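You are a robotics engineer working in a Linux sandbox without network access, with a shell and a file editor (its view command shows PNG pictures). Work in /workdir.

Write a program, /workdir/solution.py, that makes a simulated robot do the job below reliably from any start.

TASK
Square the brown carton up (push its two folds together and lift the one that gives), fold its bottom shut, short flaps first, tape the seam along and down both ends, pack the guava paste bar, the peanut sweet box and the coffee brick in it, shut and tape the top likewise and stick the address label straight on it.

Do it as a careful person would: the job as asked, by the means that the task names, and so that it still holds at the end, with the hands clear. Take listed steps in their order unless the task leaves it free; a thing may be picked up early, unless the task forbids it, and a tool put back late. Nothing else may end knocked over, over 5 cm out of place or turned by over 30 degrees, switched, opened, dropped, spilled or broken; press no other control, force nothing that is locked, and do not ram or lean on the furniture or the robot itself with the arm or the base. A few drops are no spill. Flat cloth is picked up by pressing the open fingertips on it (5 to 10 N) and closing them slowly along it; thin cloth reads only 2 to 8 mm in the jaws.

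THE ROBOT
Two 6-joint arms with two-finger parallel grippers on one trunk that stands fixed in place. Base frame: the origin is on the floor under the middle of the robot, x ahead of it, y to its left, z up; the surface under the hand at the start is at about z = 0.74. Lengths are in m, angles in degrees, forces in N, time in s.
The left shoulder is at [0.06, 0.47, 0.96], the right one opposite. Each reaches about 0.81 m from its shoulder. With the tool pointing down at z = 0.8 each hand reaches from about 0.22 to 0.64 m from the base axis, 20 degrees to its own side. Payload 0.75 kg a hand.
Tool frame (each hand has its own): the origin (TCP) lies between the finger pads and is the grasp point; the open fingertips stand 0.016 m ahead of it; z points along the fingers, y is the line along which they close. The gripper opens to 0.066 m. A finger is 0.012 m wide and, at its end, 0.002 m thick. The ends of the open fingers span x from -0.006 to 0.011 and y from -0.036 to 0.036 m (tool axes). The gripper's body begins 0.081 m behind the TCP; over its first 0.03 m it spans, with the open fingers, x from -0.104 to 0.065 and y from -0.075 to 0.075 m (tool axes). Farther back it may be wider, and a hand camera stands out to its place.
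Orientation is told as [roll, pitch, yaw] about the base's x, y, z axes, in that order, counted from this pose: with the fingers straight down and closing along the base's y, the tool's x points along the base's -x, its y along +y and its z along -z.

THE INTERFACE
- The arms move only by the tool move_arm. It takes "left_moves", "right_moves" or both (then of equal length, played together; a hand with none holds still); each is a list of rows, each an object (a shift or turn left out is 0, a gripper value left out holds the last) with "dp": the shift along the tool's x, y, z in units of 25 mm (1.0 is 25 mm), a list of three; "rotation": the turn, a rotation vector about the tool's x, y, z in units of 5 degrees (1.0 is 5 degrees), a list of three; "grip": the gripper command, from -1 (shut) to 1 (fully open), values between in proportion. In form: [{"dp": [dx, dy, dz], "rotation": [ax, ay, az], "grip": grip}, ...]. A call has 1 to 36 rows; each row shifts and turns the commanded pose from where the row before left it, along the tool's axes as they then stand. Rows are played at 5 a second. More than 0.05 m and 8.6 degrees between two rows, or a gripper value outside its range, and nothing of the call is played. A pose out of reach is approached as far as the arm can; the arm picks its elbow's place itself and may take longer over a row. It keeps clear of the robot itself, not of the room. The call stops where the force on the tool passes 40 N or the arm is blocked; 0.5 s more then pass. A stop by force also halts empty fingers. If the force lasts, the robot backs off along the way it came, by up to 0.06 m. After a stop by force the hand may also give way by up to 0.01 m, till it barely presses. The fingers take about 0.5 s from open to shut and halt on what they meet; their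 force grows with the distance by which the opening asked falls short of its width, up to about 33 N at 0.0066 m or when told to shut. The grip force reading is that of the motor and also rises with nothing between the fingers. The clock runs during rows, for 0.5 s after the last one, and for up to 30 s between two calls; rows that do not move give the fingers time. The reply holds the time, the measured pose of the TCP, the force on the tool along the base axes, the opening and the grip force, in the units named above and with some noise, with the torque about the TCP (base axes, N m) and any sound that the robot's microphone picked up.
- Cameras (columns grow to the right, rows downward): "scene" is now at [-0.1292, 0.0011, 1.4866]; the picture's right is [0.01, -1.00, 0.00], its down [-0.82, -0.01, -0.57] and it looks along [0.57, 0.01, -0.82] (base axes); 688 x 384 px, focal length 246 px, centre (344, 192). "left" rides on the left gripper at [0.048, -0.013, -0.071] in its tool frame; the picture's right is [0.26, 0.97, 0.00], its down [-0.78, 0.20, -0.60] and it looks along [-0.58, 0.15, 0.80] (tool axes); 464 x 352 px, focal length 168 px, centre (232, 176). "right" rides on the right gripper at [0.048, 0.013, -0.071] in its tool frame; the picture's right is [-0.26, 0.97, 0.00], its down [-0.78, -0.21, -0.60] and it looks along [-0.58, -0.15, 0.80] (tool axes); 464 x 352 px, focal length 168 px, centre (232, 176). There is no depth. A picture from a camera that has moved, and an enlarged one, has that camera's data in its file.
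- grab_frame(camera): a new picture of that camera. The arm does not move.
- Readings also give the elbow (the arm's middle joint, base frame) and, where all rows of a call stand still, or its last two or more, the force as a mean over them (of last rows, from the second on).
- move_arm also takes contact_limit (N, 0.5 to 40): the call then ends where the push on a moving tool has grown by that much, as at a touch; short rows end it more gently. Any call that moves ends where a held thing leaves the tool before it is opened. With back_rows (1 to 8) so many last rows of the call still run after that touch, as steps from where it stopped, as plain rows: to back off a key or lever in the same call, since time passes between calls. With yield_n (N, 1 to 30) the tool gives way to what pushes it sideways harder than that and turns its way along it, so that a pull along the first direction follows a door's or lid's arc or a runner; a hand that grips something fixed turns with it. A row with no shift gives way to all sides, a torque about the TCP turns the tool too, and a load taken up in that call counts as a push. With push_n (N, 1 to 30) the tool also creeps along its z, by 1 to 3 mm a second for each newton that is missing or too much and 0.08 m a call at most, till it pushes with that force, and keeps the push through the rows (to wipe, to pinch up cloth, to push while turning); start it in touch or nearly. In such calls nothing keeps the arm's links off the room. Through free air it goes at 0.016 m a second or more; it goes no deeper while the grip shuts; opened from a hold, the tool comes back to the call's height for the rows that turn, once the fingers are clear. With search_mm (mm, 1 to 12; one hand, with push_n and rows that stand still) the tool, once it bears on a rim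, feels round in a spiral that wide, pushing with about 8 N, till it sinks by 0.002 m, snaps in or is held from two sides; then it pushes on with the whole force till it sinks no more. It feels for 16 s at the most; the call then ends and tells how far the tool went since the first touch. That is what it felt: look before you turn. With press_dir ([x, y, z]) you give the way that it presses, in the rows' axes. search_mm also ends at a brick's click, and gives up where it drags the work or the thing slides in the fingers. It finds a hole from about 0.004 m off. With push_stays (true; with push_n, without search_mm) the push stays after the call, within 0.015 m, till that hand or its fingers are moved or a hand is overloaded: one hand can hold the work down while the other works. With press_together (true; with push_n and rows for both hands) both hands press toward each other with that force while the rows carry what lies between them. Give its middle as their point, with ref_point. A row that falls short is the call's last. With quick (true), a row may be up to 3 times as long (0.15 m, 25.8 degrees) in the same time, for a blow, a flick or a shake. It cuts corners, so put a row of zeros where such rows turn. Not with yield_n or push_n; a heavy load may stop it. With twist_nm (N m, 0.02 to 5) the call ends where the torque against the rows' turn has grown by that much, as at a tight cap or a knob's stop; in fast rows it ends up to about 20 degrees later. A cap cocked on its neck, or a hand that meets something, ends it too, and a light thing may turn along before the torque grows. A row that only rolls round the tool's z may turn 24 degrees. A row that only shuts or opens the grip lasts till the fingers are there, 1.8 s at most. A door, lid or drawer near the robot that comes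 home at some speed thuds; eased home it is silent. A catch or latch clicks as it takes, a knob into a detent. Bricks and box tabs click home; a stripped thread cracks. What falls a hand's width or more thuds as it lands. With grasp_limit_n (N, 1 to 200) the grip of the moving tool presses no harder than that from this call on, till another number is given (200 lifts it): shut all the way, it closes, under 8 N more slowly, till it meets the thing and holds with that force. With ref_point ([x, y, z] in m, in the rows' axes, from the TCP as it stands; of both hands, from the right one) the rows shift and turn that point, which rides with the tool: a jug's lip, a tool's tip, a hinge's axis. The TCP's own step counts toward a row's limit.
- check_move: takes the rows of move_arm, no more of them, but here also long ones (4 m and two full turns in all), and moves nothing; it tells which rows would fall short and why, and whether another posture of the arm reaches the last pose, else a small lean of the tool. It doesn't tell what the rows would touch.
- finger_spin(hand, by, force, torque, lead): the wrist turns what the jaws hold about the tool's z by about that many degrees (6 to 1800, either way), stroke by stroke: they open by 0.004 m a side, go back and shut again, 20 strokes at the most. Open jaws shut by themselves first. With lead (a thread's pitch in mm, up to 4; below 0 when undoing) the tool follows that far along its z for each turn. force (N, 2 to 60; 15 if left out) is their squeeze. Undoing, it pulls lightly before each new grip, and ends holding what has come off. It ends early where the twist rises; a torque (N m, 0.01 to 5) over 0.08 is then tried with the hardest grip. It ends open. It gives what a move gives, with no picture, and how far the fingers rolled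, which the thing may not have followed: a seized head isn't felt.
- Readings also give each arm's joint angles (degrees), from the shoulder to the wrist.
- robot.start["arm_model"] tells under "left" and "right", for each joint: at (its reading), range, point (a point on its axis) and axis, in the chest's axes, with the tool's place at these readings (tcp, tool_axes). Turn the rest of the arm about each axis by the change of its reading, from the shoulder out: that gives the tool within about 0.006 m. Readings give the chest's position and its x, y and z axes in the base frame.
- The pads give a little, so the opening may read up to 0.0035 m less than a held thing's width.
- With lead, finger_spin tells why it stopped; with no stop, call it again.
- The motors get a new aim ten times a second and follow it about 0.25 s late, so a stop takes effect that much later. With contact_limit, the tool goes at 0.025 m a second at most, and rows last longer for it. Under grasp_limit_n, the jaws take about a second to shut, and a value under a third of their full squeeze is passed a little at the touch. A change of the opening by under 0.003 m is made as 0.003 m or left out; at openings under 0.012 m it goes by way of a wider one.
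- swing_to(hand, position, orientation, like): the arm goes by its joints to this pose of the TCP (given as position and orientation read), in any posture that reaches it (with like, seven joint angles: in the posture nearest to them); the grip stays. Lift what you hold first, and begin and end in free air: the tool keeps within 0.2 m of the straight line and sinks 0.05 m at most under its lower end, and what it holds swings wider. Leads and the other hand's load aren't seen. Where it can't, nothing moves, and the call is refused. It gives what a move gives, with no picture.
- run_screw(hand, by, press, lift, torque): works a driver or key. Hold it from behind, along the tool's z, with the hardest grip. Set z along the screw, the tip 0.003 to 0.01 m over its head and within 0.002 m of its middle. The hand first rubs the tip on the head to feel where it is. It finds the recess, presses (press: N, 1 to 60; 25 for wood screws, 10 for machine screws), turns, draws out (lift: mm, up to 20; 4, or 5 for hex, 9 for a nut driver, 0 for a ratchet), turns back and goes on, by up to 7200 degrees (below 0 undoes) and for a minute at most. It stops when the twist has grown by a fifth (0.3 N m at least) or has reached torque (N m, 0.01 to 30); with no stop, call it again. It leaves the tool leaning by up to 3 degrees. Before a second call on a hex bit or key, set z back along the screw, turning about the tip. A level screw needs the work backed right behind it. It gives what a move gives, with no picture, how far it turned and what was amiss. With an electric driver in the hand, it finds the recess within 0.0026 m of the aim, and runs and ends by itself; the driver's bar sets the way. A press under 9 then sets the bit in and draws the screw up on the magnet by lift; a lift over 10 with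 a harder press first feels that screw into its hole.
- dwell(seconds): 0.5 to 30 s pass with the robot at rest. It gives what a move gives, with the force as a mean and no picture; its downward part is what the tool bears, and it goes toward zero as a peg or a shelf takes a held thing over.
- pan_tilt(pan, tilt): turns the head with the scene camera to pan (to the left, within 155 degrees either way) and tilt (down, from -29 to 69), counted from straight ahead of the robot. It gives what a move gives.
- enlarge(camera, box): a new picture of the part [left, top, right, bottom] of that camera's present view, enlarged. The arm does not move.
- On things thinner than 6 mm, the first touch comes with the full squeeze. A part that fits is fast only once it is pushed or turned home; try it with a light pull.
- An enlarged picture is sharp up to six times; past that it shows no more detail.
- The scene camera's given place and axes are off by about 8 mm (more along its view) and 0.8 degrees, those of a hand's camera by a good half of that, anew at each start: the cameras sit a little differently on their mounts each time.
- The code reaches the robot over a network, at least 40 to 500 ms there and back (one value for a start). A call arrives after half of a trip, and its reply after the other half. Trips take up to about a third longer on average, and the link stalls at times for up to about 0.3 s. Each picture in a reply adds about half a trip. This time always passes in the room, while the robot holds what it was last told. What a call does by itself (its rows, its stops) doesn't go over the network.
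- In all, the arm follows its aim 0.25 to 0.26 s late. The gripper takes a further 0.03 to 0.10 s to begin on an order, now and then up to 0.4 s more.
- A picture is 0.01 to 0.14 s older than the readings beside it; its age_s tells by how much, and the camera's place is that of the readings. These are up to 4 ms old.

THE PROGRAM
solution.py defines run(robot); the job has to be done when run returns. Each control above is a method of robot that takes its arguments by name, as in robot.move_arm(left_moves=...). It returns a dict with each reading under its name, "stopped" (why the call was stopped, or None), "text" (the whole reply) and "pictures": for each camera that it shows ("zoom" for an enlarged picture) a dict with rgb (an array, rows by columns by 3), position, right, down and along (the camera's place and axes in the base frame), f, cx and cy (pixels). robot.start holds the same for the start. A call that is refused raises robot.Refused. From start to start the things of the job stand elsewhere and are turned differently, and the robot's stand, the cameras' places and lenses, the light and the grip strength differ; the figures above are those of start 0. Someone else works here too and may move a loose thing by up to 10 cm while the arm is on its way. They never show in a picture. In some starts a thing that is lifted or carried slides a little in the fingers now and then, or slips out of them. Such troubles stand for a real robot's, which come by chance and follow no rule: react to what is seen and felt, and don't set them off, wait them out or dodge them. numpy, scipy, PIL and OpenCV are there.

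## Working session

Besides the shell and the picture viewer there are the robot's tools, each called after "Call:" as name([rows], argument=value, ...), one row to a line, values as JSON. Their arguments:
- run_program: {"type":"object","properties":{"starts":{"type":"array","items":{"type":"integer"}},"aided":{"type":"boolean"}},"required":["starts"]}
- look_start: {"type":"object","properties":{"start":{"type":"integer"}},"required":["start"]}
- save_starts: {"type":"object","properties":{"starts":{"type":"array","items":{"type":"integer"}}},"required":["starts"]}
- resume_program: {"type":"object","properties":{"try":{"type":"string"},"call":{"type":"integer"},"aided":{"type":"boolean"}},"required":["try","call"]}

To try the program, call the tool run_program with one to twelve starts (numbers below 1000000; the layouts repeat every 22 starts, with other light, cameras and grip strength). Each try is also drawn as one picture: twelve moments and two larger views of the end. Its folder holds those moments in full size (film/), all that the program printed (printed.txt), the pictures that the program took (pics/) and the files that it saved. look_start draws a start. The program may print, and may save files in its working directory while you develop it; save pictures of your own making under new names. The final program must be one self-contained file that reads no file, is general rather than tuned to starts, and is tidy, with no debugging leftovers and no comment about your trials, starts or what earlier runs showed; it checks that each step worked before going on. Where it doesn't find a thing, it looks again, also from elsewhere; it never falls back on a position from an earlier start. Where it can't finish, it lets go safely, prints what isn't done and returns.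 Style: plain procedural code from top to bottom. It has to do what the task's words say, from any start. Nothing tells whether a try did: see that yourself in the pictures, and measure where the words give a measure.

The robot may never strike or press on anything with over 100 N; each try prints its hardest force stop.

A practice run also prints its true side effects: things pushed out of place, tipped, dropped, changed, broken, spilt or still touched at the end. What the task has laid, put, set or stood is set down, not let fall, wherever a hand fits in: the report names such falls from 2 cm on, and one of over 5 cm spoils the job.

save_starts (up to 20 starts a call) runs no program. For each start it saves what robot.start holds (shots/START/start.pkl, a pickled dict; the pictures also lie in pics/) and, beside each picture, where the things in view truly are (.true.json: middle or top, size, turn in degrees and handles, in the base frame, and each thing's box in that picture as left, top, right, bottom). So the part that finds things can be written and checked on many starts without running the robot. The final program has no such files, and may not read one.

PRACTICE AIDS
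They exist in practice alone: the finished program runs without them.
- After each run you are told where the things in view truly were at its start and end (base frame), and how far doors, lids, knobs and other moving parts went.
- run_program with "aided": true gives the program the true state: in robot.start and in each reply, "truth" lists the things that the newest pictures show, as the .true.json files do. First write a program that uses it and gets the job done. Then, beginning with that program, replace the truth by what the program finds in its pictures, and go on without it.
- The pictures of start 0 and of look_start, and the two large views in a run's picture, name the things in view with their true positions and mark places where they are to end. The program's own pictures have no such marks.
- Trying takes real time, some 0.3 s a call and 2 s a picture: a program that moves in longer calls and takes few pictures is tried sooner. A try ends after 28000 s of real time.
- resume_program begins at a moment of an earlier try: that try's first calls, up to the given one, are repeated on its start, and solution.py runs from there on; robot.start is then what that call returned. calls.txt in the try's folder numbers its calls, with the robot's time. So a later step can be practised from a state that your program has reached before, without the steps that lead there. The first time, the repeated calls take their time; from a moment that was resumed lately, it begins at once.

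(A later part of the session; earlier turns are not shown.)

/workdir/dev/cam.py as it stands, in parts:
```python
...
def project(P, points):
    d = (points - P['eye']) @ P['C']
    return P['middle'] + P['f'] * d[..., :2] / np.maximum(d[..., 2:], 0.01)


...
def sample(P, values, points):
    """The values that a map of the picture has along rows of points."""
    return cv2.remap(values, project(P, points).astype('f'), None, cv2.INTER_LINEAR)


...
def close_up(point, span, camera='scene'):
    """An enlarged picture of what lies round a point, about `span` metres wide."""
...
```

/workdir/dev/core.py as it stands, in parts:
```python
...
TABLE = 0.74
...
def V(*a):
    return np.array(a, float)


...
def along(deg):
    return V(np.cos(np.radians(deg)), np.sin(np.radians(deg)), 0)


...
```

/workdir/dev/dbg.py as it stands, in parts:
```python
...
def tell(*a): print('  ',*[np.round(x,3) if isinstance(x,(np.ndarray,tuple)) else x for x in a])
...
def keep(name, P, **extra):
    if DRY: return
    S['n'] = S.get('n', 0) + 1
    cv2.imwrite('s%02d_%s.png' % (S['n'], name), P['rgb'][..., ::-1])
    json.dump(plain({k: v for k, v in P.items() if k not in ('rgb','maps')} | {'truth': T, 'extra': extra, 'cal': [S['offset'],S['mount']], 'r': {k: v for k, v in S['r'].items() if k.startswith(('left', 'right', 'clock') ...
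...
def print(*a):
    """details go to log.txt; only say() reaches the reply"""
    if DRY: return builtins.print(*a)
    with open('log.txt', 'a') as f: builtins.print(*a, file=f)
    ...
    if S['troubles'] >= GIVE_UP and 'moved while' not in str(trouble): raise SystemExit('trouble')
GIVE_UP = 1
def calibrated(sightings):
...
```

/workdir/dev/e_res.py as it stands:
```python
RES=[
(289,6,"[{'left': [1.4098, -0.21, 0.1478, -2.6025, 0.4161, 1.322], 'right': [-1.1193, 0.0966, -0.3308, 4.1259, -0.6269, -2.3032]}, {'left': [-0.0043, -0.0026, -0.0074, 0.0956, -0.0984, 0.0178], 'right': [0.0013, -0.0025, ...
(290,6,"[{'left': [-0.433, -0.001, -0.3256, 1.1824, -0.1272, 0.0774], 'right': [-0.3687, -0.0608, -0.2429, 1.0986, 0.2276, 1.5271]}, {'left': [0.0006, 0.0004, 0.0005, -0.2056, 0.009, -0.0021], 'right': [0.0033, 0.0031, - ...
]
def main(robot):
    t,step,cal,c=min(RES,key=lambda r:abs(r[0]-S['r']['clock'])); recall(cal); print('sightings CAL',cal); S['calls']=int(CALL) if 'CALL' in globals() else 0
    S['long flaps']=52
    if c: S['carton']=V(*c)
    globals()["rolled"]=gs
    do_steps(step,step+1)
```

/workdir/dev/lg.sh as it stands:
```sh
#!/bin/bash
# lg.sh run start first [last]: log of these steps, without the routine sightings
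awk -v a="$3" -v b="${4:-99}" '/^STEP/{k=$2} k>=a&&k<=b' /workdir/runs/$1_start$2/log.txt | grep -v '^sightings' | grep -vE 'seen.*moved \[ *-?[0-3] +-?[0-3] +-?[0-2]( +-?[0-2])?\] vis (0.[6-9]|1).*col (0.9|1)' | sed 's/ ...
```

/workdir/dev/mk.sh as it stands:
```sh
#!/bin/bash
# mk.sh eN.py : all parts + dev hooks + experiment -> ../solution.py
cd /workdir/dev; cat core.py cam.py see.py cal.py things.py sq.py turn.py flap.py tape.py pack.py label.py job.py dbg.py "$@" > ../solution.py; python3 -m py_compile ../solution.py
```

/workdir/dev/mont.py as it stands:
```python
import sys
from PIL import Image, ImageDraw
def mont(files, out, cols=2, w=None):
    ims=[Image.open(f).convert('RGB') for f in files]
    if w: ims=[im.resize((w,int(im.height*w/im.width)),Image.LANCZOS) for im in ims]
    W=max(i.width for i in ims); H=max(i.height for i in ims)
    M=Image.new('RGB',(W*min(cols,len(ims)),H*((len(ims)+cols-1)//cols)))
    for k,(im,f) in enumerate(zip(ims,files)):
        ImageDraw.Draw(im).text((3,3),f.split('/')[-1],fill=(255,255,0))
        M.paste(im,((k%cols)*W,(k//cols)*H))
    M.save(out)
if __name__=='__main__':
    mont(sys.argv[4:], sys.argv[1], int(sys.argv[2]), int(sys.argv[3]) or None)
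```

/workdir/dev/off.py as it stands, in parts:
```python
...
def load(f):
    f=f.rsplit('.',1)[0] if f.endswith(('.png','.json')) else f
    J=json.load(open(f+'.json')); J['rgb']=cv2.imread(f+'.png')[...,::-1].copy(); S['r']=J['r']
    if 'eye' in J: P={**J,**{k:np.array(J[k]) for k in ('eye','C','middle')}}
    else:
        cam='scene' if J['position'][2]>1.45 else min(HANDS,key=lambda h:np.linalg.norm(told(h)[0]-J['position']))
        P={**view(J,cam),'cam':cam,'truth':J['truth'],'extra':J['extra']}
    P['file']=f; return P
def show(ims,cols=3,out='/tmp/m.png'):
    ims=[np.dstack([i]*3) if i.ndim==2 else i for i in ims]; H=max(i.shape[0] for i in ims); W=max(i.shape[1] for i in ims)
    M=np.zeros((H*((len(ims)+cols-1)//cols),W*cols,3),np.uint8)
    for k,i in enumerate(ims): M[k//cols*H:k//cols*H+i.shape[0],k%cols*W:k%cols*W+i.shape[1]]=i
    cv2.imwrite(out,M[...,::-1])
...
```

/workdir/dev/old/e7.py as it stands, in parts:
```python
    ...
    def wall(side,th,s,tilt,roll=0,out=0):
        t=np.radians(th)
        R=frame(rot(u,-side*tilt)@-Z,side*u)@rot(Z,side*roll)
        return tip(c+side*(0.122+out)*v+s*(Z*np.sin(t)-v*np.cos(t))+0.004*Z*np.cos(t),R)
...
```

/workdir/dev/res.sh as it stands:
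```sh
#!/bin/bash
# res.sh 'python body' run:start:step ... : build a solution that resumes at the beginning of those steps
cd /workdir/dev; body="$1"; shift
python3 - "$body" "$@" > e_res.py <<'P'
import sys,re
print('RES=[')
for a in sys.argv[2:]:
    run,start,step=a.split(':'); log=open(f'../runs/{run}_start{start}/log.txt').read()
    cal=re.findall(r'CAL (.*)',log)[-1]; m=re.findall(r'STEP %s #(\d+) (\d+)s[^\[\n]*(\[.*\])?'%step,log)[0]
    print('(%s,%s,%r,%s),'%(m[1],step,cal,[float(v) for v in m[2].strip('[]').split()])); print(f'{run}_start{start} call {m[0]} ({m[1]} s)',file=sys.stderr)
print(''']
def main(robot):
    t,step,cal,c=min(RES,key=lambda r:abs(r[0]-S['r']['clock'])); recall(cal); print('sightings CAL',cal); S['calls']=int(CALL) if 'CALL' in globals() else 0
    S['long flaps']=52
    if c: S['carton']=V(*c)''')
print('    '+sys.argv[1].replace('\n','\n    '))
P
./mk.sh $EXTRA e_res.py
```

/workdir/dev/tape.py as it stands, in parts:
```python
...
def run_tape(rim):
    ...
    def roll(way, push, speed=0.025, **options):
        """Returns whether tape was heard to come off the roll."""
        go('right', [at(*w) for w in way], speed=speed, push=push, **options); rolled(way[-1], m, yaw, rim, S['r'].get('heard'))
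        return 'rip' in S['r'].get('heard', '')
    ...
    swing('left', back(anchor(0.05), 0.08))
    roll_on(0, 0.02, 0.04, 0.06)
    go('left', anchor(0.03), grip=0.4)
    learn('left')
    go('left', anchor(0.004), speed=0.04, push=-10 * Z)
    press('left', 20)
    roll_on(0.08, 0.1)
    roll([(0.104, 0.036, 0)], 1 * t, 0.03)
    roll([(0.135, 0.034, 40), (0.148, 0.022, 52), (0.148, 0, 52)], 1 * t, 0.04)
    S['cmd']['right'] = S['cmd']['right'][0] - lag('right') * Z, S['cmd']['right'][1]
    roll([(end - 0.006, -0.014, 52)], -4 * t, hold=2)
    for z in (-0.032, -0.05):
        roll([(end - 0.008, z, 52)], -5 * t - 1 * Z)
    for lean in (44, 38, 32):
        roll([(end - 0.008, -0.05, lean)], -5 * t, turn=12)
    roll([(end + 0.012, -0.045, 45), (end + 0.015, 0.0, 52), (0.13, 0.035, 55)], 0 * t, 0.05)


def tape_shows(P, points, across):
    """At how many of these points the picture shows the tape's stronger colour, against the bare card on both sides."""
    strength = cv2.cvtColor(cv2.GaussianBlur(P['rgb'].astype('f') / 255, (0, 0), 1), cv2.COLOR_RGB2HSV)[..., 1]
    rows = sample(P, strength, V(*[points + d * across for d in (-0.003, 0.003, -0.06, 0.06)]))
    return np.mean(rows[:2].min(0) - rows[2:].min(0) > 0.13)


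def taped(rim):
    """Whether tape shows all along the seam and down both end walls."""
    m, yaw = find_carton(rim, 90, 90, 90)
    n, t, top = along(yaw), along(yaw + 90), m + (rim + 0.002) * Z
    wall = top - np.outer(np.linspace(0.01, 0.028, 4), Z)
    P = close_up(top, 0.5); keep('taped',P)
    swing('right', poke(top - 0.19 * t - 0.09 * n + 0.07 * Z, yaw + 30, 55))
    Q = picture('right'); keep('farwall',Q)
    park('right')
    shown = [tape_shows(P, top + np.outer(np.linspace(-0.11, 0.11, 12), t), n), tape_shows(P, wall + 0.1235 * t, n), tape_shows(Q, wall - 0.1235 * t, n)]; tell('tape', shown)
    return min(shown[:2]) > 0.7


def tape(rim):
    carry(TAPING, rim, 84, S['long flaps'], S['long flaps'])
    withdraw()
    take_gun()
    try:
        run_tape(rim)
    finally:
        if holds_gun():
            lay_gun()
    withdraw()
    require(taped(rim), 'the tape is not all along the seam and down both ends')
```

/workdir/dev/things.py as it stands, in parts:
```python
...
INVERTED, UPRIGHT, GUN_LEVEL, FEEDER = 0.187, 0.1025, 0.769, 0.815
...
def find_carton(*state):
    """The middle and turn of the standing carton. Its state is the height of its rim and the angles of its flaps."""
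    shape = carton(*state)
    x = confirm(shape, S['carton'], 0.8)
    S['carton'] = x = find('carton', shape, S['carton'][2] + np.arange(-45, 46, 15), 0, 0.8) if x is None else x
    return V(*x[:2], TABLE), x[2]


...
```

Call:
resume_program(try="102_start8", call=176, aided=true)

```text
start 8: the program ran to its end; ended at 338 s after 33 calls; force stops 0; side effects: yd carton back bottom is still touched; yd carton front bottom is still touched; picture: runs/108_start8/film.png
truly, at the start (base frame, m): guava paste bar middle [0.333, 0.36, 0.759], turned 71.0 degrees; brown carton inside top [0.431, 0.159, 0.828], turned -94.0 degrees; peanut sweet box middle [0.588, 0.356, 0.759], turned 13.0 degrees; coffee brick middle [0.45, 0.427, 0.761], turned -115.0 degrees; address label middle [0.508, -0.48, 0.815], turned -55.0 degrees; brown carton back bottom flap middle [0.369, -0.007, 0.752], turned to 0.0 degrees (shut 90.0, open 0.0); brown carton back wall middle [0.462, -0.014, 0.752], turned to 178.0 degrees (shut 90.0, open 0.0); brown carton left bottom flap middle [0.388, 0.197, 0.749], turned to 0.0 degrees (shut 90.0, open 0.0); brown carton back top flap middle [0.556, -0.021, 0.752], turned to 0.0 degrees (shut 90.0, open 0.0); brown carton left wall middle [0.478, 0.19, 0.749], turned to 2.0 degrees (shut 90.0, open 0.0); brown carton front bottom flap middle [0.382, 0.162, 0.742], turned to 0.0 degrees (shut 90.0, open 0.0); red tape gun middle [0.503, -0.261, 0.769], turned 1.0 degrees; brown carton left top flap middle [0.567, 0.184, 0.749], turned to 0.0 degrees (shut 90.0, open 0.0)
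truly, at the end (base frame, m): brown carton middle [0.368, -0.115, 0.875], turned -28.0 degrees; guava paste bar middle [0.333, 0.36, 0.759], turned 71.0 degrees; brown carton inside top [0.409, -0.038, 0.92], turned -28.0 degrees; peanut sweet box middle [0.588, 0.356, 0.759], turned 13.0 degrees; coffee brick middle [0.45, 0.427, 0.761], turned -115.0 degrees; address label middle [0.508, -0.48, 0.815], turned -55.0 degrees; brown carton left bottom flap middle [0.34, -0.001, 0.923], turned to 90.0 degrees (shut 90.0, open 0.0); brown carton left wall middle [0.303, 0.02, 0.876], turned to 89.7 degrees (shut 90.0, open 0.0); brown carton front bottom flap middle [0.389, -0.077, 0.926], turned to 89.7 degrees (shut 90.0, open 0.0); brown carton back bottom flap middle [0.431, 0.0, 0.927], turned to 90.3 degrees (shut 90.0, open 0.0); brown carton right bottom flap middle [0.479, -0.076, 0.923], turned to 90.0 degrees (shut 90.0, open 0.0); brown carton left top flap middle [0.303, 0.02, 0.786], turned to 0.0 degrees (shut 90.0, open 0.0); red tape gun middle [0.503, -0.255, 0.769], turned 2.0 degrees; brown carton front top flap middle [0.365, -0.121, 0.782], turned to -11.1 degrees (shut 90.0, open 0.0); brown carton right wall middle [0.517, -0.096, 0.876], turned to 89.7 degrees (shut 90.0, open 0.0); brown carton right top flap middle [0.517, -0.096, 0.786], turned to 0.0 degrees (shut 90.0, open 0.0)
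truly, parts that move: brown carton back bottom flap turns from 90 (shut) to 0 (open) degrees: 0 at the start, 0 to 90.3 on the way, 90.3 at the end; brown carton back wall turns from 90 (shut) to 0 (open) degrees: 178 at the start, 45 to 178 on the way, 90.3 at the end; brown carton left bottom flap turns from 90 (shut) to 0 (open) degrees: 0 at the start, 0 to 140.8 on the way, 90 at the end; brown carton back top flap turns from 90 (shut) to 0 (open) degrees: 0 at the start, -7.2 to 5.6 on the way, 2.5 at the end; brown carton left wall turns from 90 (shut) to 0 (open) degrees: 2 at the start, 2 to 135 on the way, 89.7 at the end; brown carton front bottom flap turns from 90 (shut) to 0 (open) degrees: 0 at the start, 0 to 90.3 on the way, 89.7 at the end; brown carton left top flap turns from 90 (shut) to 0 (open) degrees: 0 at the start, 0 to 0 on the way, 0 at the end; brown carton right wall turns from 90 (shut) to 0 (open) degrees: 89.7 at the start, 89.7 to 89.7 on the way, 89.7 at the end
TROUBLE #29 337s the tape gun has slid in the fingers | tape:1204 run_tape:1150 see_gun:1056
ABORT step 6 SystemExit('trouble')
```

```bash
cd /workdir/dev; W=200 ./lg.sh 108 8 6; ls ../runs/108_start8/*.png
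```

```text
STEP 6 #0 290s taping the bottom [ 0.4097 -0.0412 62.2735]
 seen brown5 scene [414 -41 61] moved [ 5 0 -1] vis 0.94 col 0.99 spilt 0.17
 seen red3 right [ 504 -259 1] moved [-4 3 0] vis 1.00 col 0.95 spilt 0.01
shut 299s |r 457 -275 763 lag 1,-2,-0 F-1,0,6 w21.9 
held 319s |l 340 -6 948 lag 0,0,0 F0,-2,21 w42.9 ftf=-10 br[368, -116, 876] -28.0 
 seen brown5 scene [408 -48 64] moved [-5 -8 2] vis 0.75 col 0.97 spilt 0.07
 seam [ 0.01 -2. ] 0.4
 gun [-14.641 0.578 27.029 -0.082 -16.242 0.298] [0.858 0.855 0.099]
laid 334s |r 443 -273 794 lag -3,-3,10 F0,0,6 w21.7 
TROUBLE #29 337s the tape gun has slid in the fingers | tape:1204 run_tape:1150 see_gun:1056
at 337s |l 339 -7 948 lag 0,1,0 F-0,1,23 w42.9 |r 425 -276 936 lag 1,-1,14 F0,0,-4 w52.6 
ABORT step 6 SystemExit('trouble') 
../runs/108_start8/film.png
../runs/108_start8/s01_fit.png
../runs/108_start8/s02_fit.png
../runs/108_start8/s03_trouble.png
```

```bash
cd /workdir/dev; sed -i 's/^GIVE_UP = 1/GIVE_UP = 3/' dbg.py; ./res.sh 'globals()["rolled"]=gs
do_steps(step,step+1)' 102:5:6 102:8:6; python3 mont.py /tmp/m.png 2 688 ../runs/108_start8/s0[12]_fit.png
```

```text
102_start5 call 182 (289 s)
102_start8 call 176 (290 s)
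```

View /tmp/m.png

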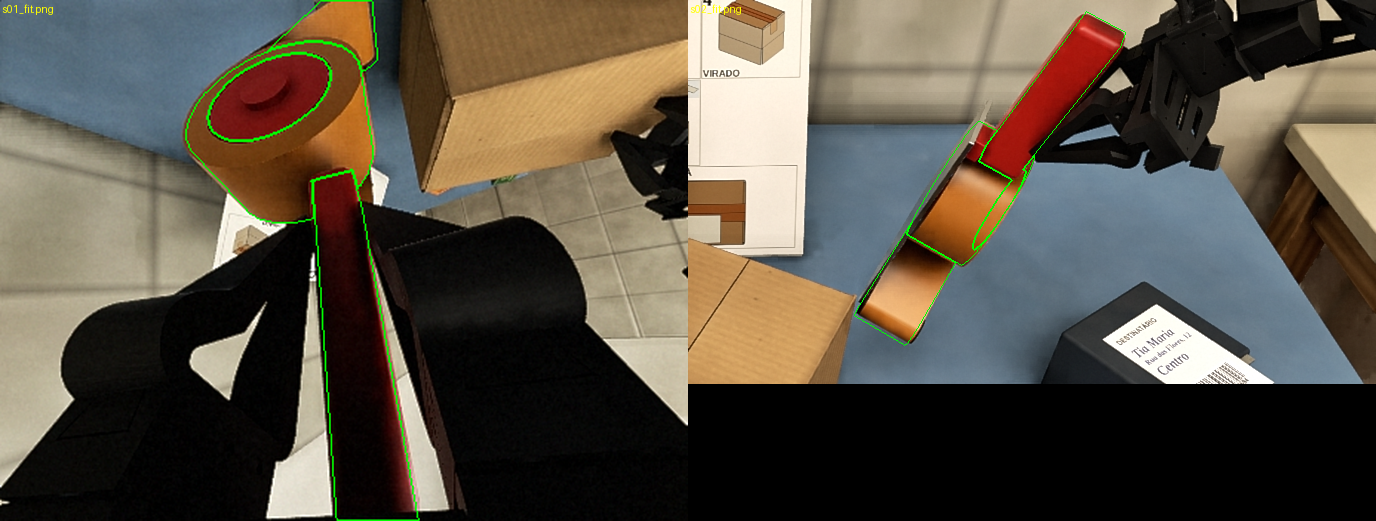

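Call:
resume_program(try="102_start8", call=176, aided=true)

```text
start 8: the program ran to its end; ended at 454 s after 118 calls; force stops 0; side effects: none; picture: runs/109_start8/film.png
truly, at the start (base frame, m): guava paste bar middle [0.333, 0.36, 0.759], turned 71.0 degrees; brown carton inside top [0.431, 0.159, 0.828], turned -94.0 degrees; peanut sweet box middle [0.588, 0.356, 0.759], turned 13.0 degrees; coffee brick middle [0.45, 0.427, 0.761], turned -115.0 degrees; address label middle [0.508, -0.48, 0.815], turned -55.0 degrees; brown carton back bottom flap middle [0.369, -0.007, 0.752], turned to 0.0 degrees (shut 90.0, open 0.0); brown carton back wall middle [0.462, -0.014, 0.752], turned to 178.0 degrees (shut 90.0, open 0.0); brown carton left bottom flap middle [0.388, 0.197, 0.749], turned to 0.0 degrees (shut 90.0, open 0.0); brown carton back top flap middle [0.556, -0.021, 0.752], turned to 0.0 degrees (shut 90.0, open 0.0); brown carton left wall middle [0.478, 0.19, 0.749], turned to 2.0 degrees (shut 90.0, open 0.0); brown carton front bottom flap middle [0.382, 0.162, 0.742], turned to 0.0 degrees (shut 90.0, open 0.0); red tape gun middle [0.503, -0.261, 0.769], turned 1.0 degrees; brown carton left top flap middle [0.567, 0.184, 0.749], turned to 0.0 degrees (shut 90.0, open 0.0)
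truly, at the end (base frame, m): brown carton middle [0.507, 0.0, 0.792], turned -91.0 degrees; guava paste bar middle [0.333, 0.36, 0.759], turned 71.0 degrees; peanut sweet box middle [0.588, 0.356, 0.759], turned 13.0 degrees; coffee brick middle [0.45, 0.427, 0.761], turned -115.0 degrees; address label middle [0.508, -0.48, 0.815], turned -55.0 degrees; label feeder middle [0.529, -0.466, 0.777], turned -55.0 degrees
truly, parts that move: brown carton back bottom flap turns from 90 (shut) to 0 (open) degrees: 0 at the start, 0 to 90.3 on the way, 90.2 at the end; brown carton back wall turns from 90 (shut) to 0 (open) degrees: 178 at the start, 90.2 to 178 on the way, 90.4 at the end; brown carton left bottom flap turns from 90 (shut) to 0 (open) degrees: 0 at the start, 0 to 90.4 on the way, 90 at the end; brown carton back top flap turns from 90 (shut) to 0 (open) degrees: 0 at the start, -0.1 to 1.9 on the way, -0.1 at the end; brown carton left wall turns from 90 (shut) to 0 (open) degrees: 2 at the start, 2 to 89.8 on the way, 89.6 at the end; brown carton front bottom flap turns from 90 (shut) to 0 (open) degrees: 0 at the start, 0 to 90.3 on the way, 90.1 at the end; brown carton left top flap turns from 90 (shut) to 0 (open) degrees: 0 at the start, 0 to 0 on the way, -0 at the end; brown carton right wall turns from 90 (shut) to 0 (open) degrees: 89.7 at the start, 89.6 to 89.8 on the way, 89.6 at the end
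ALL DONE 454s
```

```bash
cd /workdir/dev; W=200 ./lg.sh 109 8 6; ls ../runs/109_start8/*.png | xargs -n1 basename | tr '\n' ' '
```

```text
STEP 6 #0 290s taping the bottom [ 0.4097 -0.0412 62.2735]
 seen brown5 scene [414 -41 61] moved [ 5 0 -1] vis 0.94 col 0.99 spilt 0.17
 seen red3 right [ 504 -259 1] moved [-4 2 0] vis 1.00 col 0.95 spilt 0.01
shut 299s |r 456 -276 762 lag 2,-1,1 F-0,0,5 w21.7 
held 319s |l 341 -6 948 lag 0,0,0 F0,-1,22 w42.9 ftf=-10 br[368, -116, 875] -28.0 
 seen brown5 scene [408 -47 64] moved [-7 -7 2] vis 0.75 col 0.97 spilt 0.04
 seam [ 0.009 -2. ] 0.4
 gun [ 5.938 -0.589 -0.968 -0.612 0.151 0.661] [0.863 0.896 0.074]
 roll -180,-62,3 fk -178,-195,-71 true -184,-194,-75 psi2 axis -0,-0 twist -0,0,1 F 1,-1,-2 w21.7 box 3,-2,0 
 roll -126,-53,3 fk -122,8,-50 true -137,6,-54 psi5 axis 1,-2 twist 0,1,4 F -14,16,-0 w22.1 box 3,-0,0 
 roll -124,-33,3 fk -113,8,-28 true -137,7,-34 psi7 axis 1,-2 twist 0,1,7 F -3,-3,-11 w22.9 box 3,-0,0 HEARD rip
 roll -124,-12,3 fk -111,10,-4 true -136,9,-10 psi7 axis 1,-2 twist -0,1,7 F 3,-15,-12 w22.9 box 3,-0,0 HEARD rip
 roll -100,16,0 fk -102,5,17 true -111,4,12 psi2 axis 0,-1 twist -0,1,2 F -11,19,5 w21.9 box 3,-0,0 
 roll -100,12,0 fk -96,5,16 true -104,-2,11 psi2 axis -0,-0 twist -0,-1,1 F -8,13,10 w21.9 box 4,1,0 HEARD rip
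 roll -80,12,0 fk -80,4,15 true -88,-5,10 psi3 axis -0,-0 twist -0,-1,1 F -7,11,11 w21.7 box 4,3,0 HEARD rip
 roll -60,12,0 fk -60,4,14 true -70,-7,9 psi3 axis -0,-1 twist 0,-0,2 F -6,10,10 w21.7 box 4,7,0 HEARD rip
 roll -40,12,0 fk -41,5,13 true -48,-10,9 psi2 axis 0,-1 twist -0,-1,1 F -6,10,11 w21.7 box 3,10,0 HEARD rip
 roll -20,12,0 fk -21,6,13 true -27,-11,9 psi2 axis 0,-1 twist 0,-1,1 F -5,10,11 w21.7 box 3,10,0 HEARD rip
 roll 0,12,0 fk 0,6,14 true -4,-8,11 psi1 axis 0,1 twist -0,-3,1 F -4,9,12 w21.7 box 3,2,0 HEARD rip
 roll 20,12,0 fk 21,6,14 true 13,-6,10 psi2 axis 0,1 twist -0,-3,1 F -4,8,12 w21.7 box 4,2,0 HEARD rip
 roll 40,12,0 fk 43,6,14 true 37,-6,11 psi1 axis 0,1 twist -0,-3,1 F -3,9,11 w21.7 box 4,1,0 HEARD rip
 roll 60,12,0 fk 62,6,14 true 57,-6,11 psi1 axis 0,1 twist 0,-3,1 F -2,8,12 w21.7 box 4,1,0 HEARD rip
 roll 80,12,0 fk 79,6,14 true 73,-7,11 psi1 axis 0,1 twist -0,-3,1 F -3,7,11 w21.7 box 4,2,0 HEARD rip
 roll 100,12,0 fk 101,6,14 true 95,-7,10 psi1 axis -0,1 twist -0,-3,1 F -2,7,10 w21.7 box 3,2,0 HEARD rip
 roll 104,36,0 fk 109,3,24 true 104,-12,21 psi0 axis 0,3 twist -0,-3,1 F 1,-12,-11 w21.7 box 3,2,0 HEARD rip
 roll 148,0,52 fk 149,5,-9 true 143,-10,-10 psi53 axis 2,2 twist -0,-3,0 F 1,1,-1 w21.7 box 3,2,0 
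 roll 130,-14,52 fk 137,9,-5 true 135,-9,-8 psi52 axis 1,2 twist 0,-4,-1 F 12,8,-1 w22.1 box 3,2,0 HEARD rip
 roll 128,-32,52 fk 135,15,-4 true 135,-10,-10 psi54 axis 1,2 twist 0,-6,-2 F 12,1,10 w22.1 box 4,3,0 
 roll 128,-50,52 fk 141,19,-12 true 134,-10,-9 psi59 axis -0,2 twist 0,-7,1 F 14,4,13 w21.9 box 3,4,0 
 roll 128,-50,44 fk 142,18,-10 true 135,-9,-9 psi50 axis -2,2 twist 0,-6,1 F 18,7,10 w21.9 box 4,5,0 
 roll 128,-50,38 fk 140,21,-7 true 134,-10,-9 psi43 axis -2,1 twist 0,-6,0 F 16,7,11 w21.9 box 3,9,0 
 roll 128,-50,32 fk 137,22,-5 true 134,-9,-7 psi36 axis -2,0 twist 0,-5,-0 F 15,4,16 w22.1 box 3,10,0 
 roll 130,35,55 fk 126,4,34 true 122,-11,33 psi56 axis 1,0 twist 0,-1,0 F 1,2,-9 w21.9 box 3,8,0 
laid 400s |r 458 -277 761 lag -5,-1,12 F-4,-2,7 w21.7 HEARD snap
 seen brown5 scene [413 -42 61] moved [ 4 5 -3] vis 0.82 col 0.99 spilt 0.10
 tape [np.float64(1.0), np.float64(0.75), np.float64(0.0)]
STEP 7 #94 416s turning the carton over [ 0.4129 -0.0421 60.9125]
flip 428s |l 345 75 853 lag 3,1,1 F-9,11,3 |r 485 -164 857 lag -4,4,-3 F17,-5,-5 ftf=-10 in[411, -44, 922] -29.0 
flip 430s |l 342 77 882 lag 6,-1,6 F1,2,-6 |r 484 -160 894 lag -3,0,-5 F6,-7,-5 ftf=-10 in[408, -39, 956] -28.0 
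flip 432s |l 362 126 938 lag 6,2,2 F-1,5,3 |r 472 -129 940 lag -1,1,0 F5,-6,2 ftf=-10 in[416, -2, 1016] -36.0 
flip 439s |l 368 132 934 lag 0,-4,6 F-2,7,0 |r 468 -127 937 lag 4,-1,3 F3,-8,0 ftf=-10 br[503, -13, 898] -99.0 
flip 441s |l 358 124 869 lag -4,-6,-0 F-5,10,-3 |r 489 -119 872 lag -2,2,-3 F-7,-14,2 ftf=-10 br[509, -3, 821] -92.0 
flip 444s |l 361 121 836 lag -6,-3,-7 F-15,20,18 |r 491 -123 836 lag -3,6,-6 F-0,-13,8 ftf=-10 br[512, -5, 792] -92.0 
 seen brown5 scene [427 2 -1] moved [ 7 2 -1] vis 0.96 col 1.00 spilt 0.12
ALL DONE 454s
film.png s01_fit.png s02_fit.png s03_taped.png s04_farwall.png s05_caged.png s06_flipped.png 
```

```bash
cd /workdir/dev; ls ../runs/109_start8/film; sed -n '76,90p' ../runs/109_start8/calls.txt | cut -c1-120; python3 mont.py /tmp/m.png 3 660 ../runs/109_start8/s03_taped.png ../runs/109_start8/s04_farwall.png ../runs/109_start8/film/*0[67]*.png
```

```text
00_288s.png
01_308s.png
02_329s.png
03_336s.png
04_340s.png
05_350s.png
06_353s.png
07_364s.png
08_375s.png
09_380s.png
10_407s.png
11_454s.png
76 102.4 s move_arm
77 105.4 s move_arm
78 106.4 s move_arm
79 108.0 s move_arm
80 108.2 s grab_frame
81 108.3 s enlarge
82 108.6 s enlarge
83 113.0 s swing_to
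84 116.6 s swing_to
85 118.2 s move_arm
86 118.3 s enlarge
87 120.2 s move_arm
88 121.6 s move_arm
89 124.9 s move_arm
90 126.3 s move_arm
```

View /tmp/m.png

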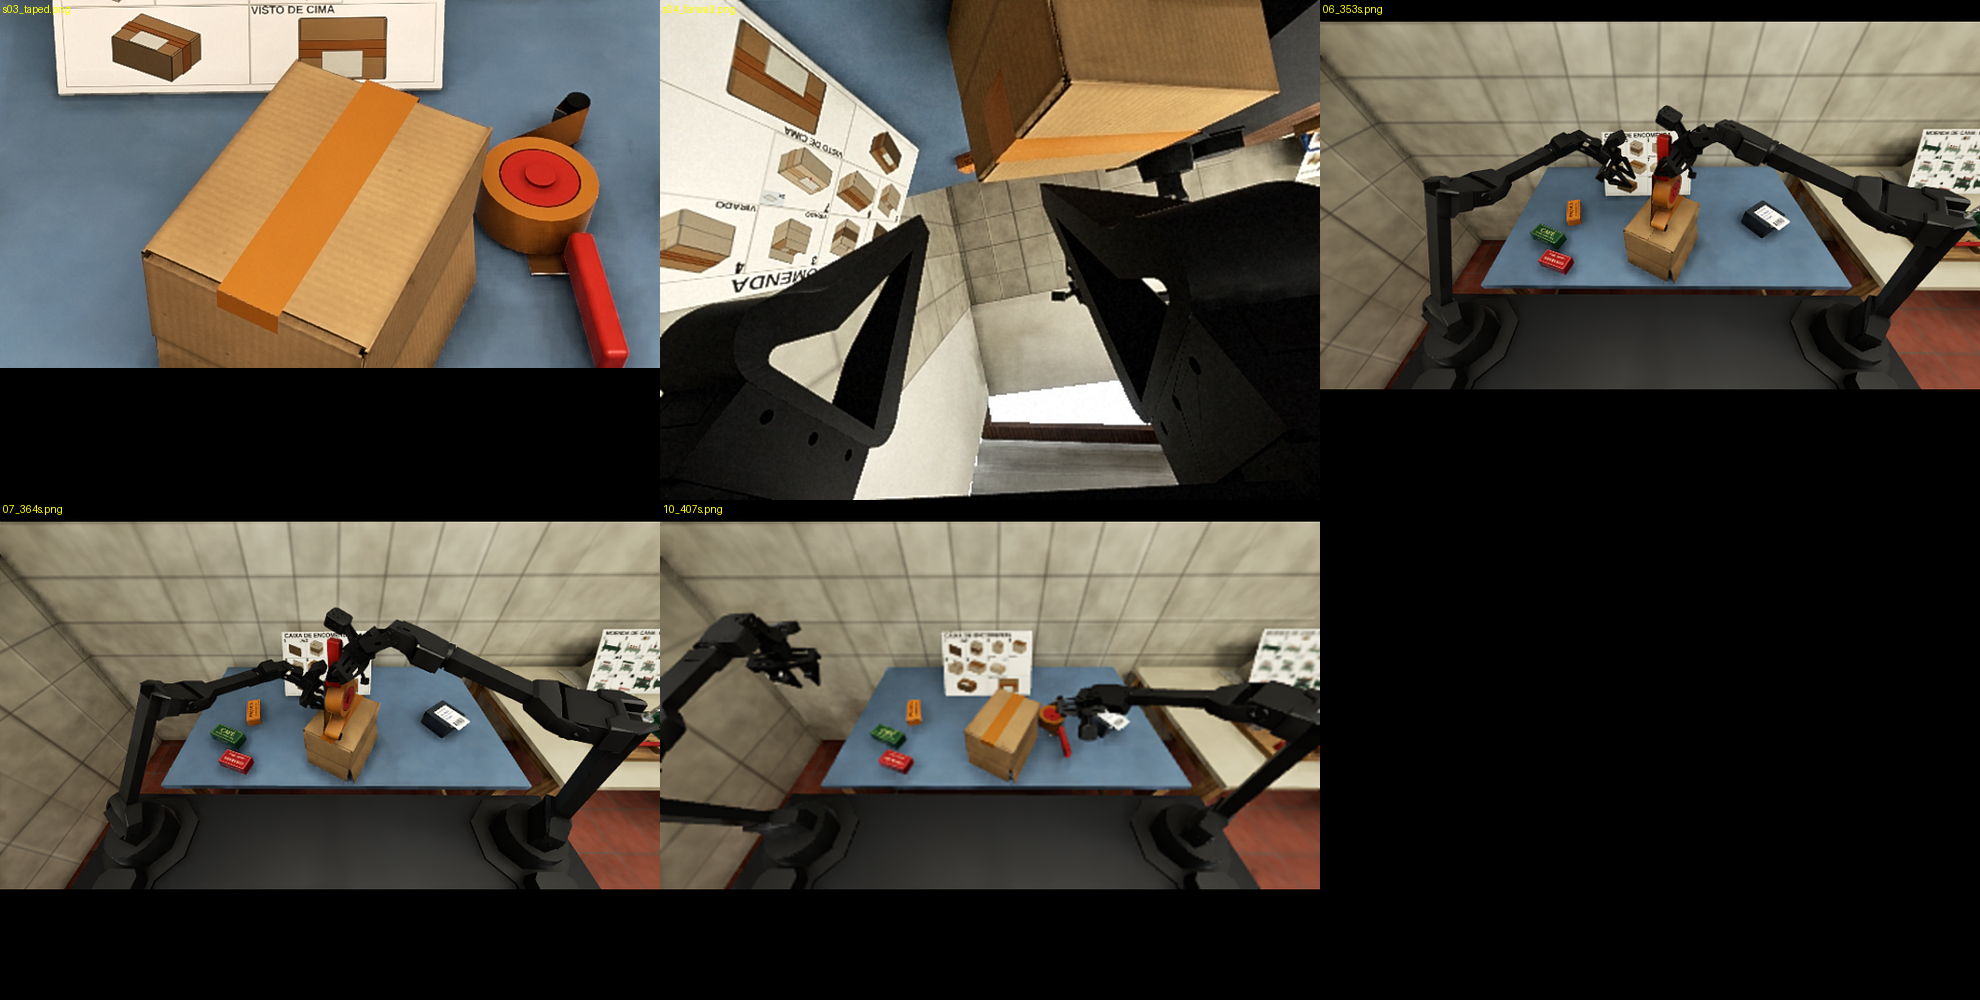

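```bash
cd /workdir/dev; cat > k37.py <<'E'
exec(open('off.py').read())
ims=[]
for f,g,rim in (('109_start8/s03_taped',(0.4129,-0.0421,60.9),INVERTED),('109_start8/s04_farwall',(0.4129,-0.0421,60.9),INVERTED),('107_start5/s37_taped',(0.4085,-0.0442,60.7),INVERTED)):
    P=load('../runs/'+f); m=V(*g[:2],TABLE+rim+0.002); n,t=along(g[2]),along(g[2]+90); s=-1 if 'far' in f else 1
    hsv=cv2.cvtColor(cv2.GaussianBlur(P['rgb'].astype('f')/255,(0,0),1),cv2.COLOR_RGB2HSV)
    pts=V(*[[m+s*0.1235*t-z*Z+d*n for d in np.arange(-0.06,0.061,0.015)] for z in np.arange(0.01,0.071,0.01)])
    print(f); print(sample(P,hsv[...,1].copy(),pts)); im=P['rgb'].copy()
    for u in project(P,pts).reshape(-1,2): cv2.circle(im,tuple(u.round().astype(int)),1,(0,255,0),-1)
    ims.append(im)
show(ims,3)
E
python3 k37.py
```

```text
109_start8/s03_taped
[[0.58 0.58 0.58 0.91 0.9  0.9  0.6  0.6  0.59]
 [0.59 0.59 0.58 0.88 0.89 0.88 0.59 0.59 0.59]
 [0.59 0.6  0.59 0.59 0.6  0.6  0.6  0.6  0.6 ]
 [0.   0.6  0.59 0.59 0.59 0.6  0.6  0.6  0.6 ]
 [0.   0.   0.59 0.59 0.59 0.6  0.6  0.6  0.61]
 [0.   0.   0.   0.6  0.6  0.6  0.61 0.61 0.61]
 [0.   0.   0.   0.   0.59 0.6  0.61 0.6  0.6 ]]
109_start8/s04_farwall
[[0.71 0.7  0.72 0.77 0.76 0.75 0.72 0.71 0.72]
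 [0.73 0.72 0.72 0.78 0.76 0.74 0.74 0.72 0.71]
 [0.72 0.72 0.72 0.79 0.76 0.74 0.73 0.71 0.7 ]
 [0.73 0.74 0.72 0.81 0.76 0.75 0.72 0.72 0.7 ]
 [0.71 0.71 0.72 0.82 0.76 0.74 0.73 0.71 0.68]
 [0.71 0.71 0.71 0.72 0.7  0.71 0.71 0.71 0.69]
 [0.51 0.7  0.72 0.71 0.71 0.69 0.7  0.71 0.69]]
107_start5/s37_taped
[[0.45 0.45 0.47 0.83 0.82 0.8  0.48 0.48 0.48]
 [0.46 0.46 0.46 0.82 0.81 0.8  0.48 0.47 0.47]
 [0.47 0.47 0.47 0.81 0.81 0.79 0.49 0.47 0.48]
 [0.   0.47 0.48 0.81 0.8  0.79 0.49 0.48 0.49]
 [0.   0.   0.47 0.81 0.8  0.78 0.49 0.49 0.48]
 [0.   0.   0.12 0.8  0.79 0.78 0.49 0.48 0.48]
 [0.   0.   0.   0.48 0.48 0.48 0.49 0.48 0.48]]
```

View /tmp/m.png

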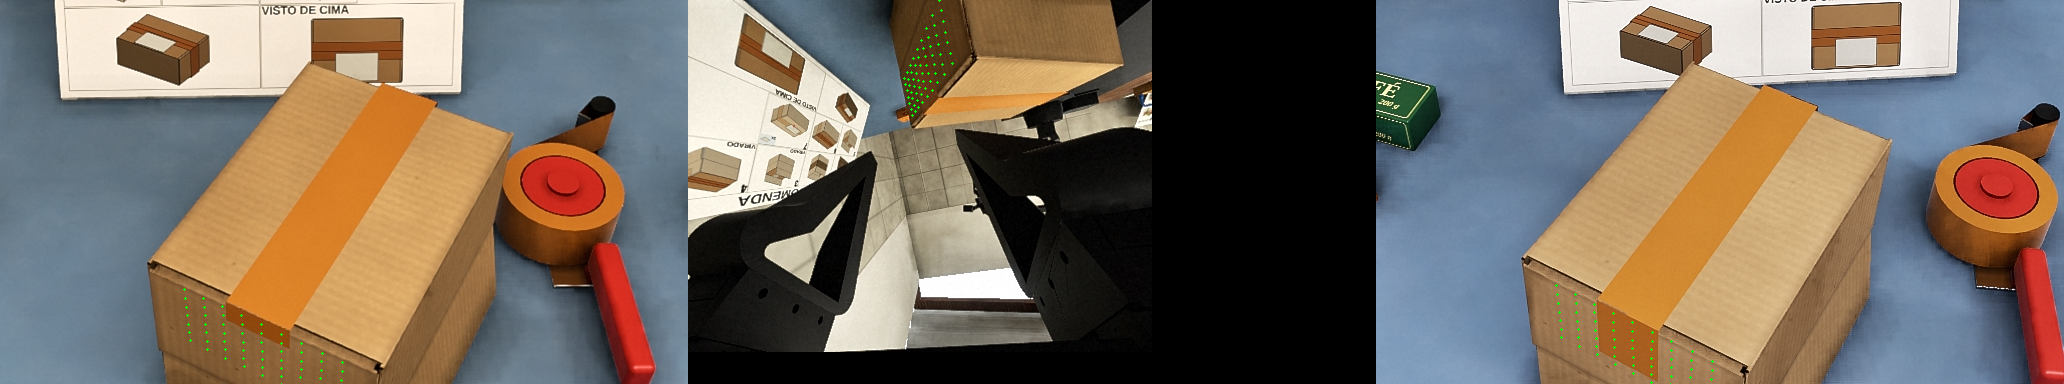

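```bash
cd /workdir/dev; python3 - <<'E'
s=open('tape.py').read()
a=s.index('def tape_shows'); b=s.index('def tape(rim)')
s=s[:a]+'''def taped(rim):
    """Whether the tape's stronger colour shows against the bare card all along the seam and down the near wall."""
    m, yaw = find_carton(rim, 90, 90, 90)
    t, top = along(yaw + 90), m + (rim + 0.002) * Z
    P = close_up(top - 0.03 * Z, 0.55); keep('taped',P)
    line = V(*[top + e * t for e in np.linspace(-0.11, 0.11, 12)], *[top + 0.1235 * t - z * Z for z in (0.012, 0.03)])
    strength = cv2.cvtColor(cv2.GaussianBlur(P['rgb'].astype('f') / 255, (0, 0), 1), cv2.COLOR_RGB2HSV)[..., 1]
    left, middle, right = sample(P, strength, V(*[line + d * along(yaw) for d in (-0.045, 0, 0.045)])); tell('tape', middle - np.maximum(left, right))
    return np.all(middle - np.maximum(left, right) > 0.1)


'''+s[b:]
s=s.replace("""    roll([(0.135, 0.034, 40), (0.148, 0.022, 52), (0.148, 0, 52)], 1 * t, 0.04)
""","""    roll([(0.135, 0.034, 40), (0.148, 0.022, 52), (0.148, -0.016, 52)], 1 * t, 0.04)
""").replace("""    roll([(end - 0.006, -0.014, 52)], -4 * t, hold=2)
    for z in (-0.032, -0.05):
        roll([(end - 0.008, z, 52)], -5 * t - 1 * Z)
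""","""    roll([(0.146, -0.028, 52)], 0 * t)
    for z in (-0.03, -0.05):
        for newtons in (4.5, 6.5):
            if roll([(end - 0.007, z, 52)], -newtons * t, hold=1):
                break
""")
open('tape.py','w').write(s)
E
for r in 101 102; do for s in 3 5 7 8; do [ -f ../runs/${r}_start$s/log.txt ] && { echo == $r $s; W=190 ./lg.sh $r $s 2 5 | grep -vE "seen|STEP|carried"; }; done; done
```

```text
== 101 3
short 186s |l 417 93 904 lag 4,5,1 F-3,-4,4 |r 417 -84 905 lag 6,-6,1 F-0,8,4 lbf=141 rbf=140 lw=89 in[413, 4, 921] -90.0 
shorts 189s lbf=84 rbf=84 lw=89 in[414, 4, 921] -90.0 
pinch 202s |l 332 98 937 lag 1,-0,0 F-1,0,6 w2.7 |r 333 -90 935 lag 2,-0,2 F0,-1,7 w2.7 lbf=96 rbf=98 lw=89 in[416, 4, 921] -90.0 
leant 206s |l 348 97 943 lag -6,1,-10 F-4,4,14 w2.5 |r 349 -89 943 lag -6,-1,-11 F-4,-3,15 w2.3 fbf=52 lbf=109 rbf=109 lw=89 in[416, 4, 924] -90.0 
started 220s fbf=26 lbf=85 rbf=84 in[428, 2, 921] -90.0 
TROUBLE #138 245s something was moved while the hand was on its way | fold_long:976 carry:867 stays:676
at 245s |l 467 174 864 lag 2,0,1 F1,0,3 |r 370 -202 878 lag 2,-0,-4 F-4,-3,2 
fold48 f10 271s |l 412 -10 984 lag 20,13,4 F1,1,3 |r 393 -85 987 lag 3,-3,1 F-7,-6,1 bbf=3 fbf=43 lbf=88 rbf=86 ftf=3 in[366, -103, 921] -25.0 
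fold90 f5 276s |l 427 -6 938 lag 0,-1,3 F2,-1,3 |r 397 -74 945 lag 4,-3,-4 F2,3,9 fbf=78 ftf=8 in[360, -115, 923] -25.0 
longs 293s fbf=47 rbf=86 in[363, -109, 921] -25.0 
 !reach right [ 0.5611 -0.1848 0.8988] [ 16. 69. 16. 45. 107. -100.]
TROUBLE #199 350s the carton does not go where it should | tape:1160 carry:873
at 350s |l 301 190 904 lag -6,-3,-1 F4,-3,-4 |r 496 -249 921 lag 9,-8,2 F1,0,-5 
ABORT step 5 SystemExit('trouble') 
== 101 5
short 153s |l 420 90 908 lag 1,6,-3 F7,-13,9 |r 419 -88 906 lag 1,-3,-0 F2,7,8 lbf=141 rbf=140 lw=88 in[414, 0, 921] -90.0 
shorts 156s lbf=87 rbf=84 lw=88 in[415, 1, 921] -90.0 
pinch 166s |l 334 97 936 lag 2,-2,1 F3,-1,8 w2.6 |r 332 -93 935 lag 1,0,2 F1,0,7 w2.6 lbf=100 rbf=95 lw=88 in[418, -1, 921] -91.0 
leant 170s |l 351 95 943 lag -5,-0,-10 F-5,4,16 w2.3 |r 348 -95 942 lag -5,2,-9 F-2,-3,16 w2.3 fbf=53 lbf=110 rbf=110 in[418, -3, 924] -91.0 
started 182s fbf=27 lbf=86 rbf=84 in[429, -1, 921] -92.0 
 !reach left [0.5555 0.1419 0.8838] [-18. 73. 16. -54. 108. 102.]
[('left hand out of reach, approached as far as the arm can', 'row 2 (row 2: joint 2 at its end (1 is at the shoulder); short by 0.011 m and 0.0 degrees)')]
 stop: left hand out of reach, approached as far as the arm can
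TROUBLE #137 206s a move was cut short (left hand out of reach, approached as far as the arm can) | fold_long:976 carry:866
at 206s |l 518 134 858 lag 0,0,0 F14,-5,-2 |r 267 -163 880 lag 0,0,0 F-3,-3,1 
ABORT step 4 SystemExit('trouble') 
== 101 8
== 102 5
short 152s |l 416 90 906 lag 4,5,-1 F0,-7,6 |r 414 -87 906 lag 3,-5,-1 F4,10,8 lbf=140 rbf=140 in[412, -3, 921] -91.0 
shorts 155s lbf=83 rbf=84 in[412, -2, 921] -91.0 
pinch 171s |l 503 94 934 lag 2,-1,3 F-3,2,4 w2.6 |r 503 -95 933 lag 2,1,4 F-3,-1,6 w2.6 lbf=102 rbf=103 in[413, 0, 921] -90.0 
leant 175s |l 500 94 952 lag -5,0,-19 F6,-5,22 w2.3 |r 498 -96 951 lag -2,2,-18 F4,3,22 w2.6 bbf=53 lbf=138 rbf=118 in[427, -1, 927] -91.0 
started 187s bbf=27 lbf=86 rbf=87 in[402, -2, 921] -91.0 
pinch 220s |l 322 96 937 lag -1,-3,0 F-0,-0,4 w2.6 |r 326 -96 935 lag 1,1,2 F-3,-1,6 w2.6 bbf=27 lbf=96 rbf=98 ftf=-8 in[408, 2, 923] -89.0 
leant 224s |l 341 96 947 lag -11,-2,-14 F-4,5,19 w3.0 |r 346 -96 946 lag -11,2,-13 F-3,-4,18 w2.6 bbf=27 fbf=50 lbf=111 rbf=111 ftf=-6 in[413, 2, 926] -89.0 
started 237s bbf=27 fbf=26 lbf=86 rbf=86 ftf=-9 in[420, 7, 921] -89.0 
fold90 f9 273s |l 420 -10 945 lag -0,1,-4 F6,-6,14 |r 392 -79 944 lag 2,1,-3 F-3,-2,10 ftf=-7 in[403, -44, 921] -30.0 
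longs 289s in[404, -44, 921] -30.0 
== 102 7
short 196s |l 420 92 906 lag 4,5,-1 F-0,-7,7 |r 433 -92 917 lag -8,1,-12 F1,5,4 lbf=140 rbf=136 in[425, 7, 921] -90.0 
shorts 200s lbf=84 rbf=73 in[425, 8, 921] -90.0 
pinch 218s |l 510 97 936 lag 1,1,1 F0,-0,8 w2.9 |r 511 -91 935 lag 0,1,2 F2,2,8 w2.9 lbf=97 rbf=98 lw=88 in[428, 10, 921] -90.0 
leant 223s |l 506 96 954 lag -5,2,-21 F5,-5,20 w2.2 |r 507 -92 952 lag -6,2,-20 F8,5,24 w2.5 bbf=53 lbf=120 rbf=114 lw=88 in[443, 10, 928] -90.0 
started 236s bbf=24 lbf=84 rbf=84 in[398, -103, 939] -93.0 
 !reach left [0.5172 0.0306 0.8838] [-29. 73. 16. -56. 92. 90.]
[('left hand out of reach, approached as far as the arm can', 'row 2 (row 2: joint 2 at its end (1 is at the shoulder); short by 0.012 m and 0.0 degrees)')]
 stop: left hand out of reach, approached as far as the arm can
TROUBLE #143 254s a move was cut short (left hand out of reach, approached as far as the arm can) | start_long:950 carry:870
at 254s |l 492 17 863 lag 0,0,0 F10,-6,-1 |r 289 -322 877 lag 0,0,0 F-5,-1,2 
ABORT step 4 SystemExit('trouble') 
== 102 8
short 161s |l 420 93 907 lag 2,5,-2 F5,-9,8 |r 417 -86 905 lag 5,-4,-0 F2,10,6 lbf=141 rbf=140 in[415, 3, 921] -90.0 
shorts 164s lbf=84 rbf=84 in[416, 3, 921] -90.0 
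pinch 180s |l 508 99 935 lag 1,-0,2 F2,-1,6 w2.7 |r 509 -90 934 lag 1,1,3 F8,3,10 w2.7 lbf=104 rbf=104 in[419, 5, 921] -89.0 
leant 184s |l 506 99 956 lag -6,-1,-23 F6,-3,24 w2.4 |r 507 -90 954 lag -6,0,-22 F8,5,22 w2.5 bbf=53 lbf=129 rbf=130 in[435, 5, 928] -89.0 
started 197s bbf=27 lbf=84 rbf=87 in[407, 1, 921] -89.0 
pinch 218s |l 318 98 938 lag -2,-3,-1 F2,1,9 w2.7 |r 318 -94 938 lag -2,1,-1 F-0,-2,6 w2.5 bbf=27 lbf=96 rbf=92 ftf=-10 in[403, 1, 921] -90.0 
leant 222s |l 336 98 949 lag -11,-3,-16 F-5,5,19 w2.9 |r 336 -94 947 lag -10,1,-15 F-5,-5,18 w2.7 bbf=27 fbf=50 lbf=108 rbf=111 ftf=-8 in[406, 1, 926] -90.0 
started 235s bbf=27 fbf=26 lbf=86 rbf=86 in[413, 9, 921] -90.0 
fold90 f10 275s |l 423 -8 947 lag 1,2,-6 F2,-2,14 |r 397 -76 945 lag 0,0,-4 F-0,-1,12 btf=3 ftf=-12 in[409, -39, 920] -28.0 
longs 290s in[409, -39, 921] -28.0 
```

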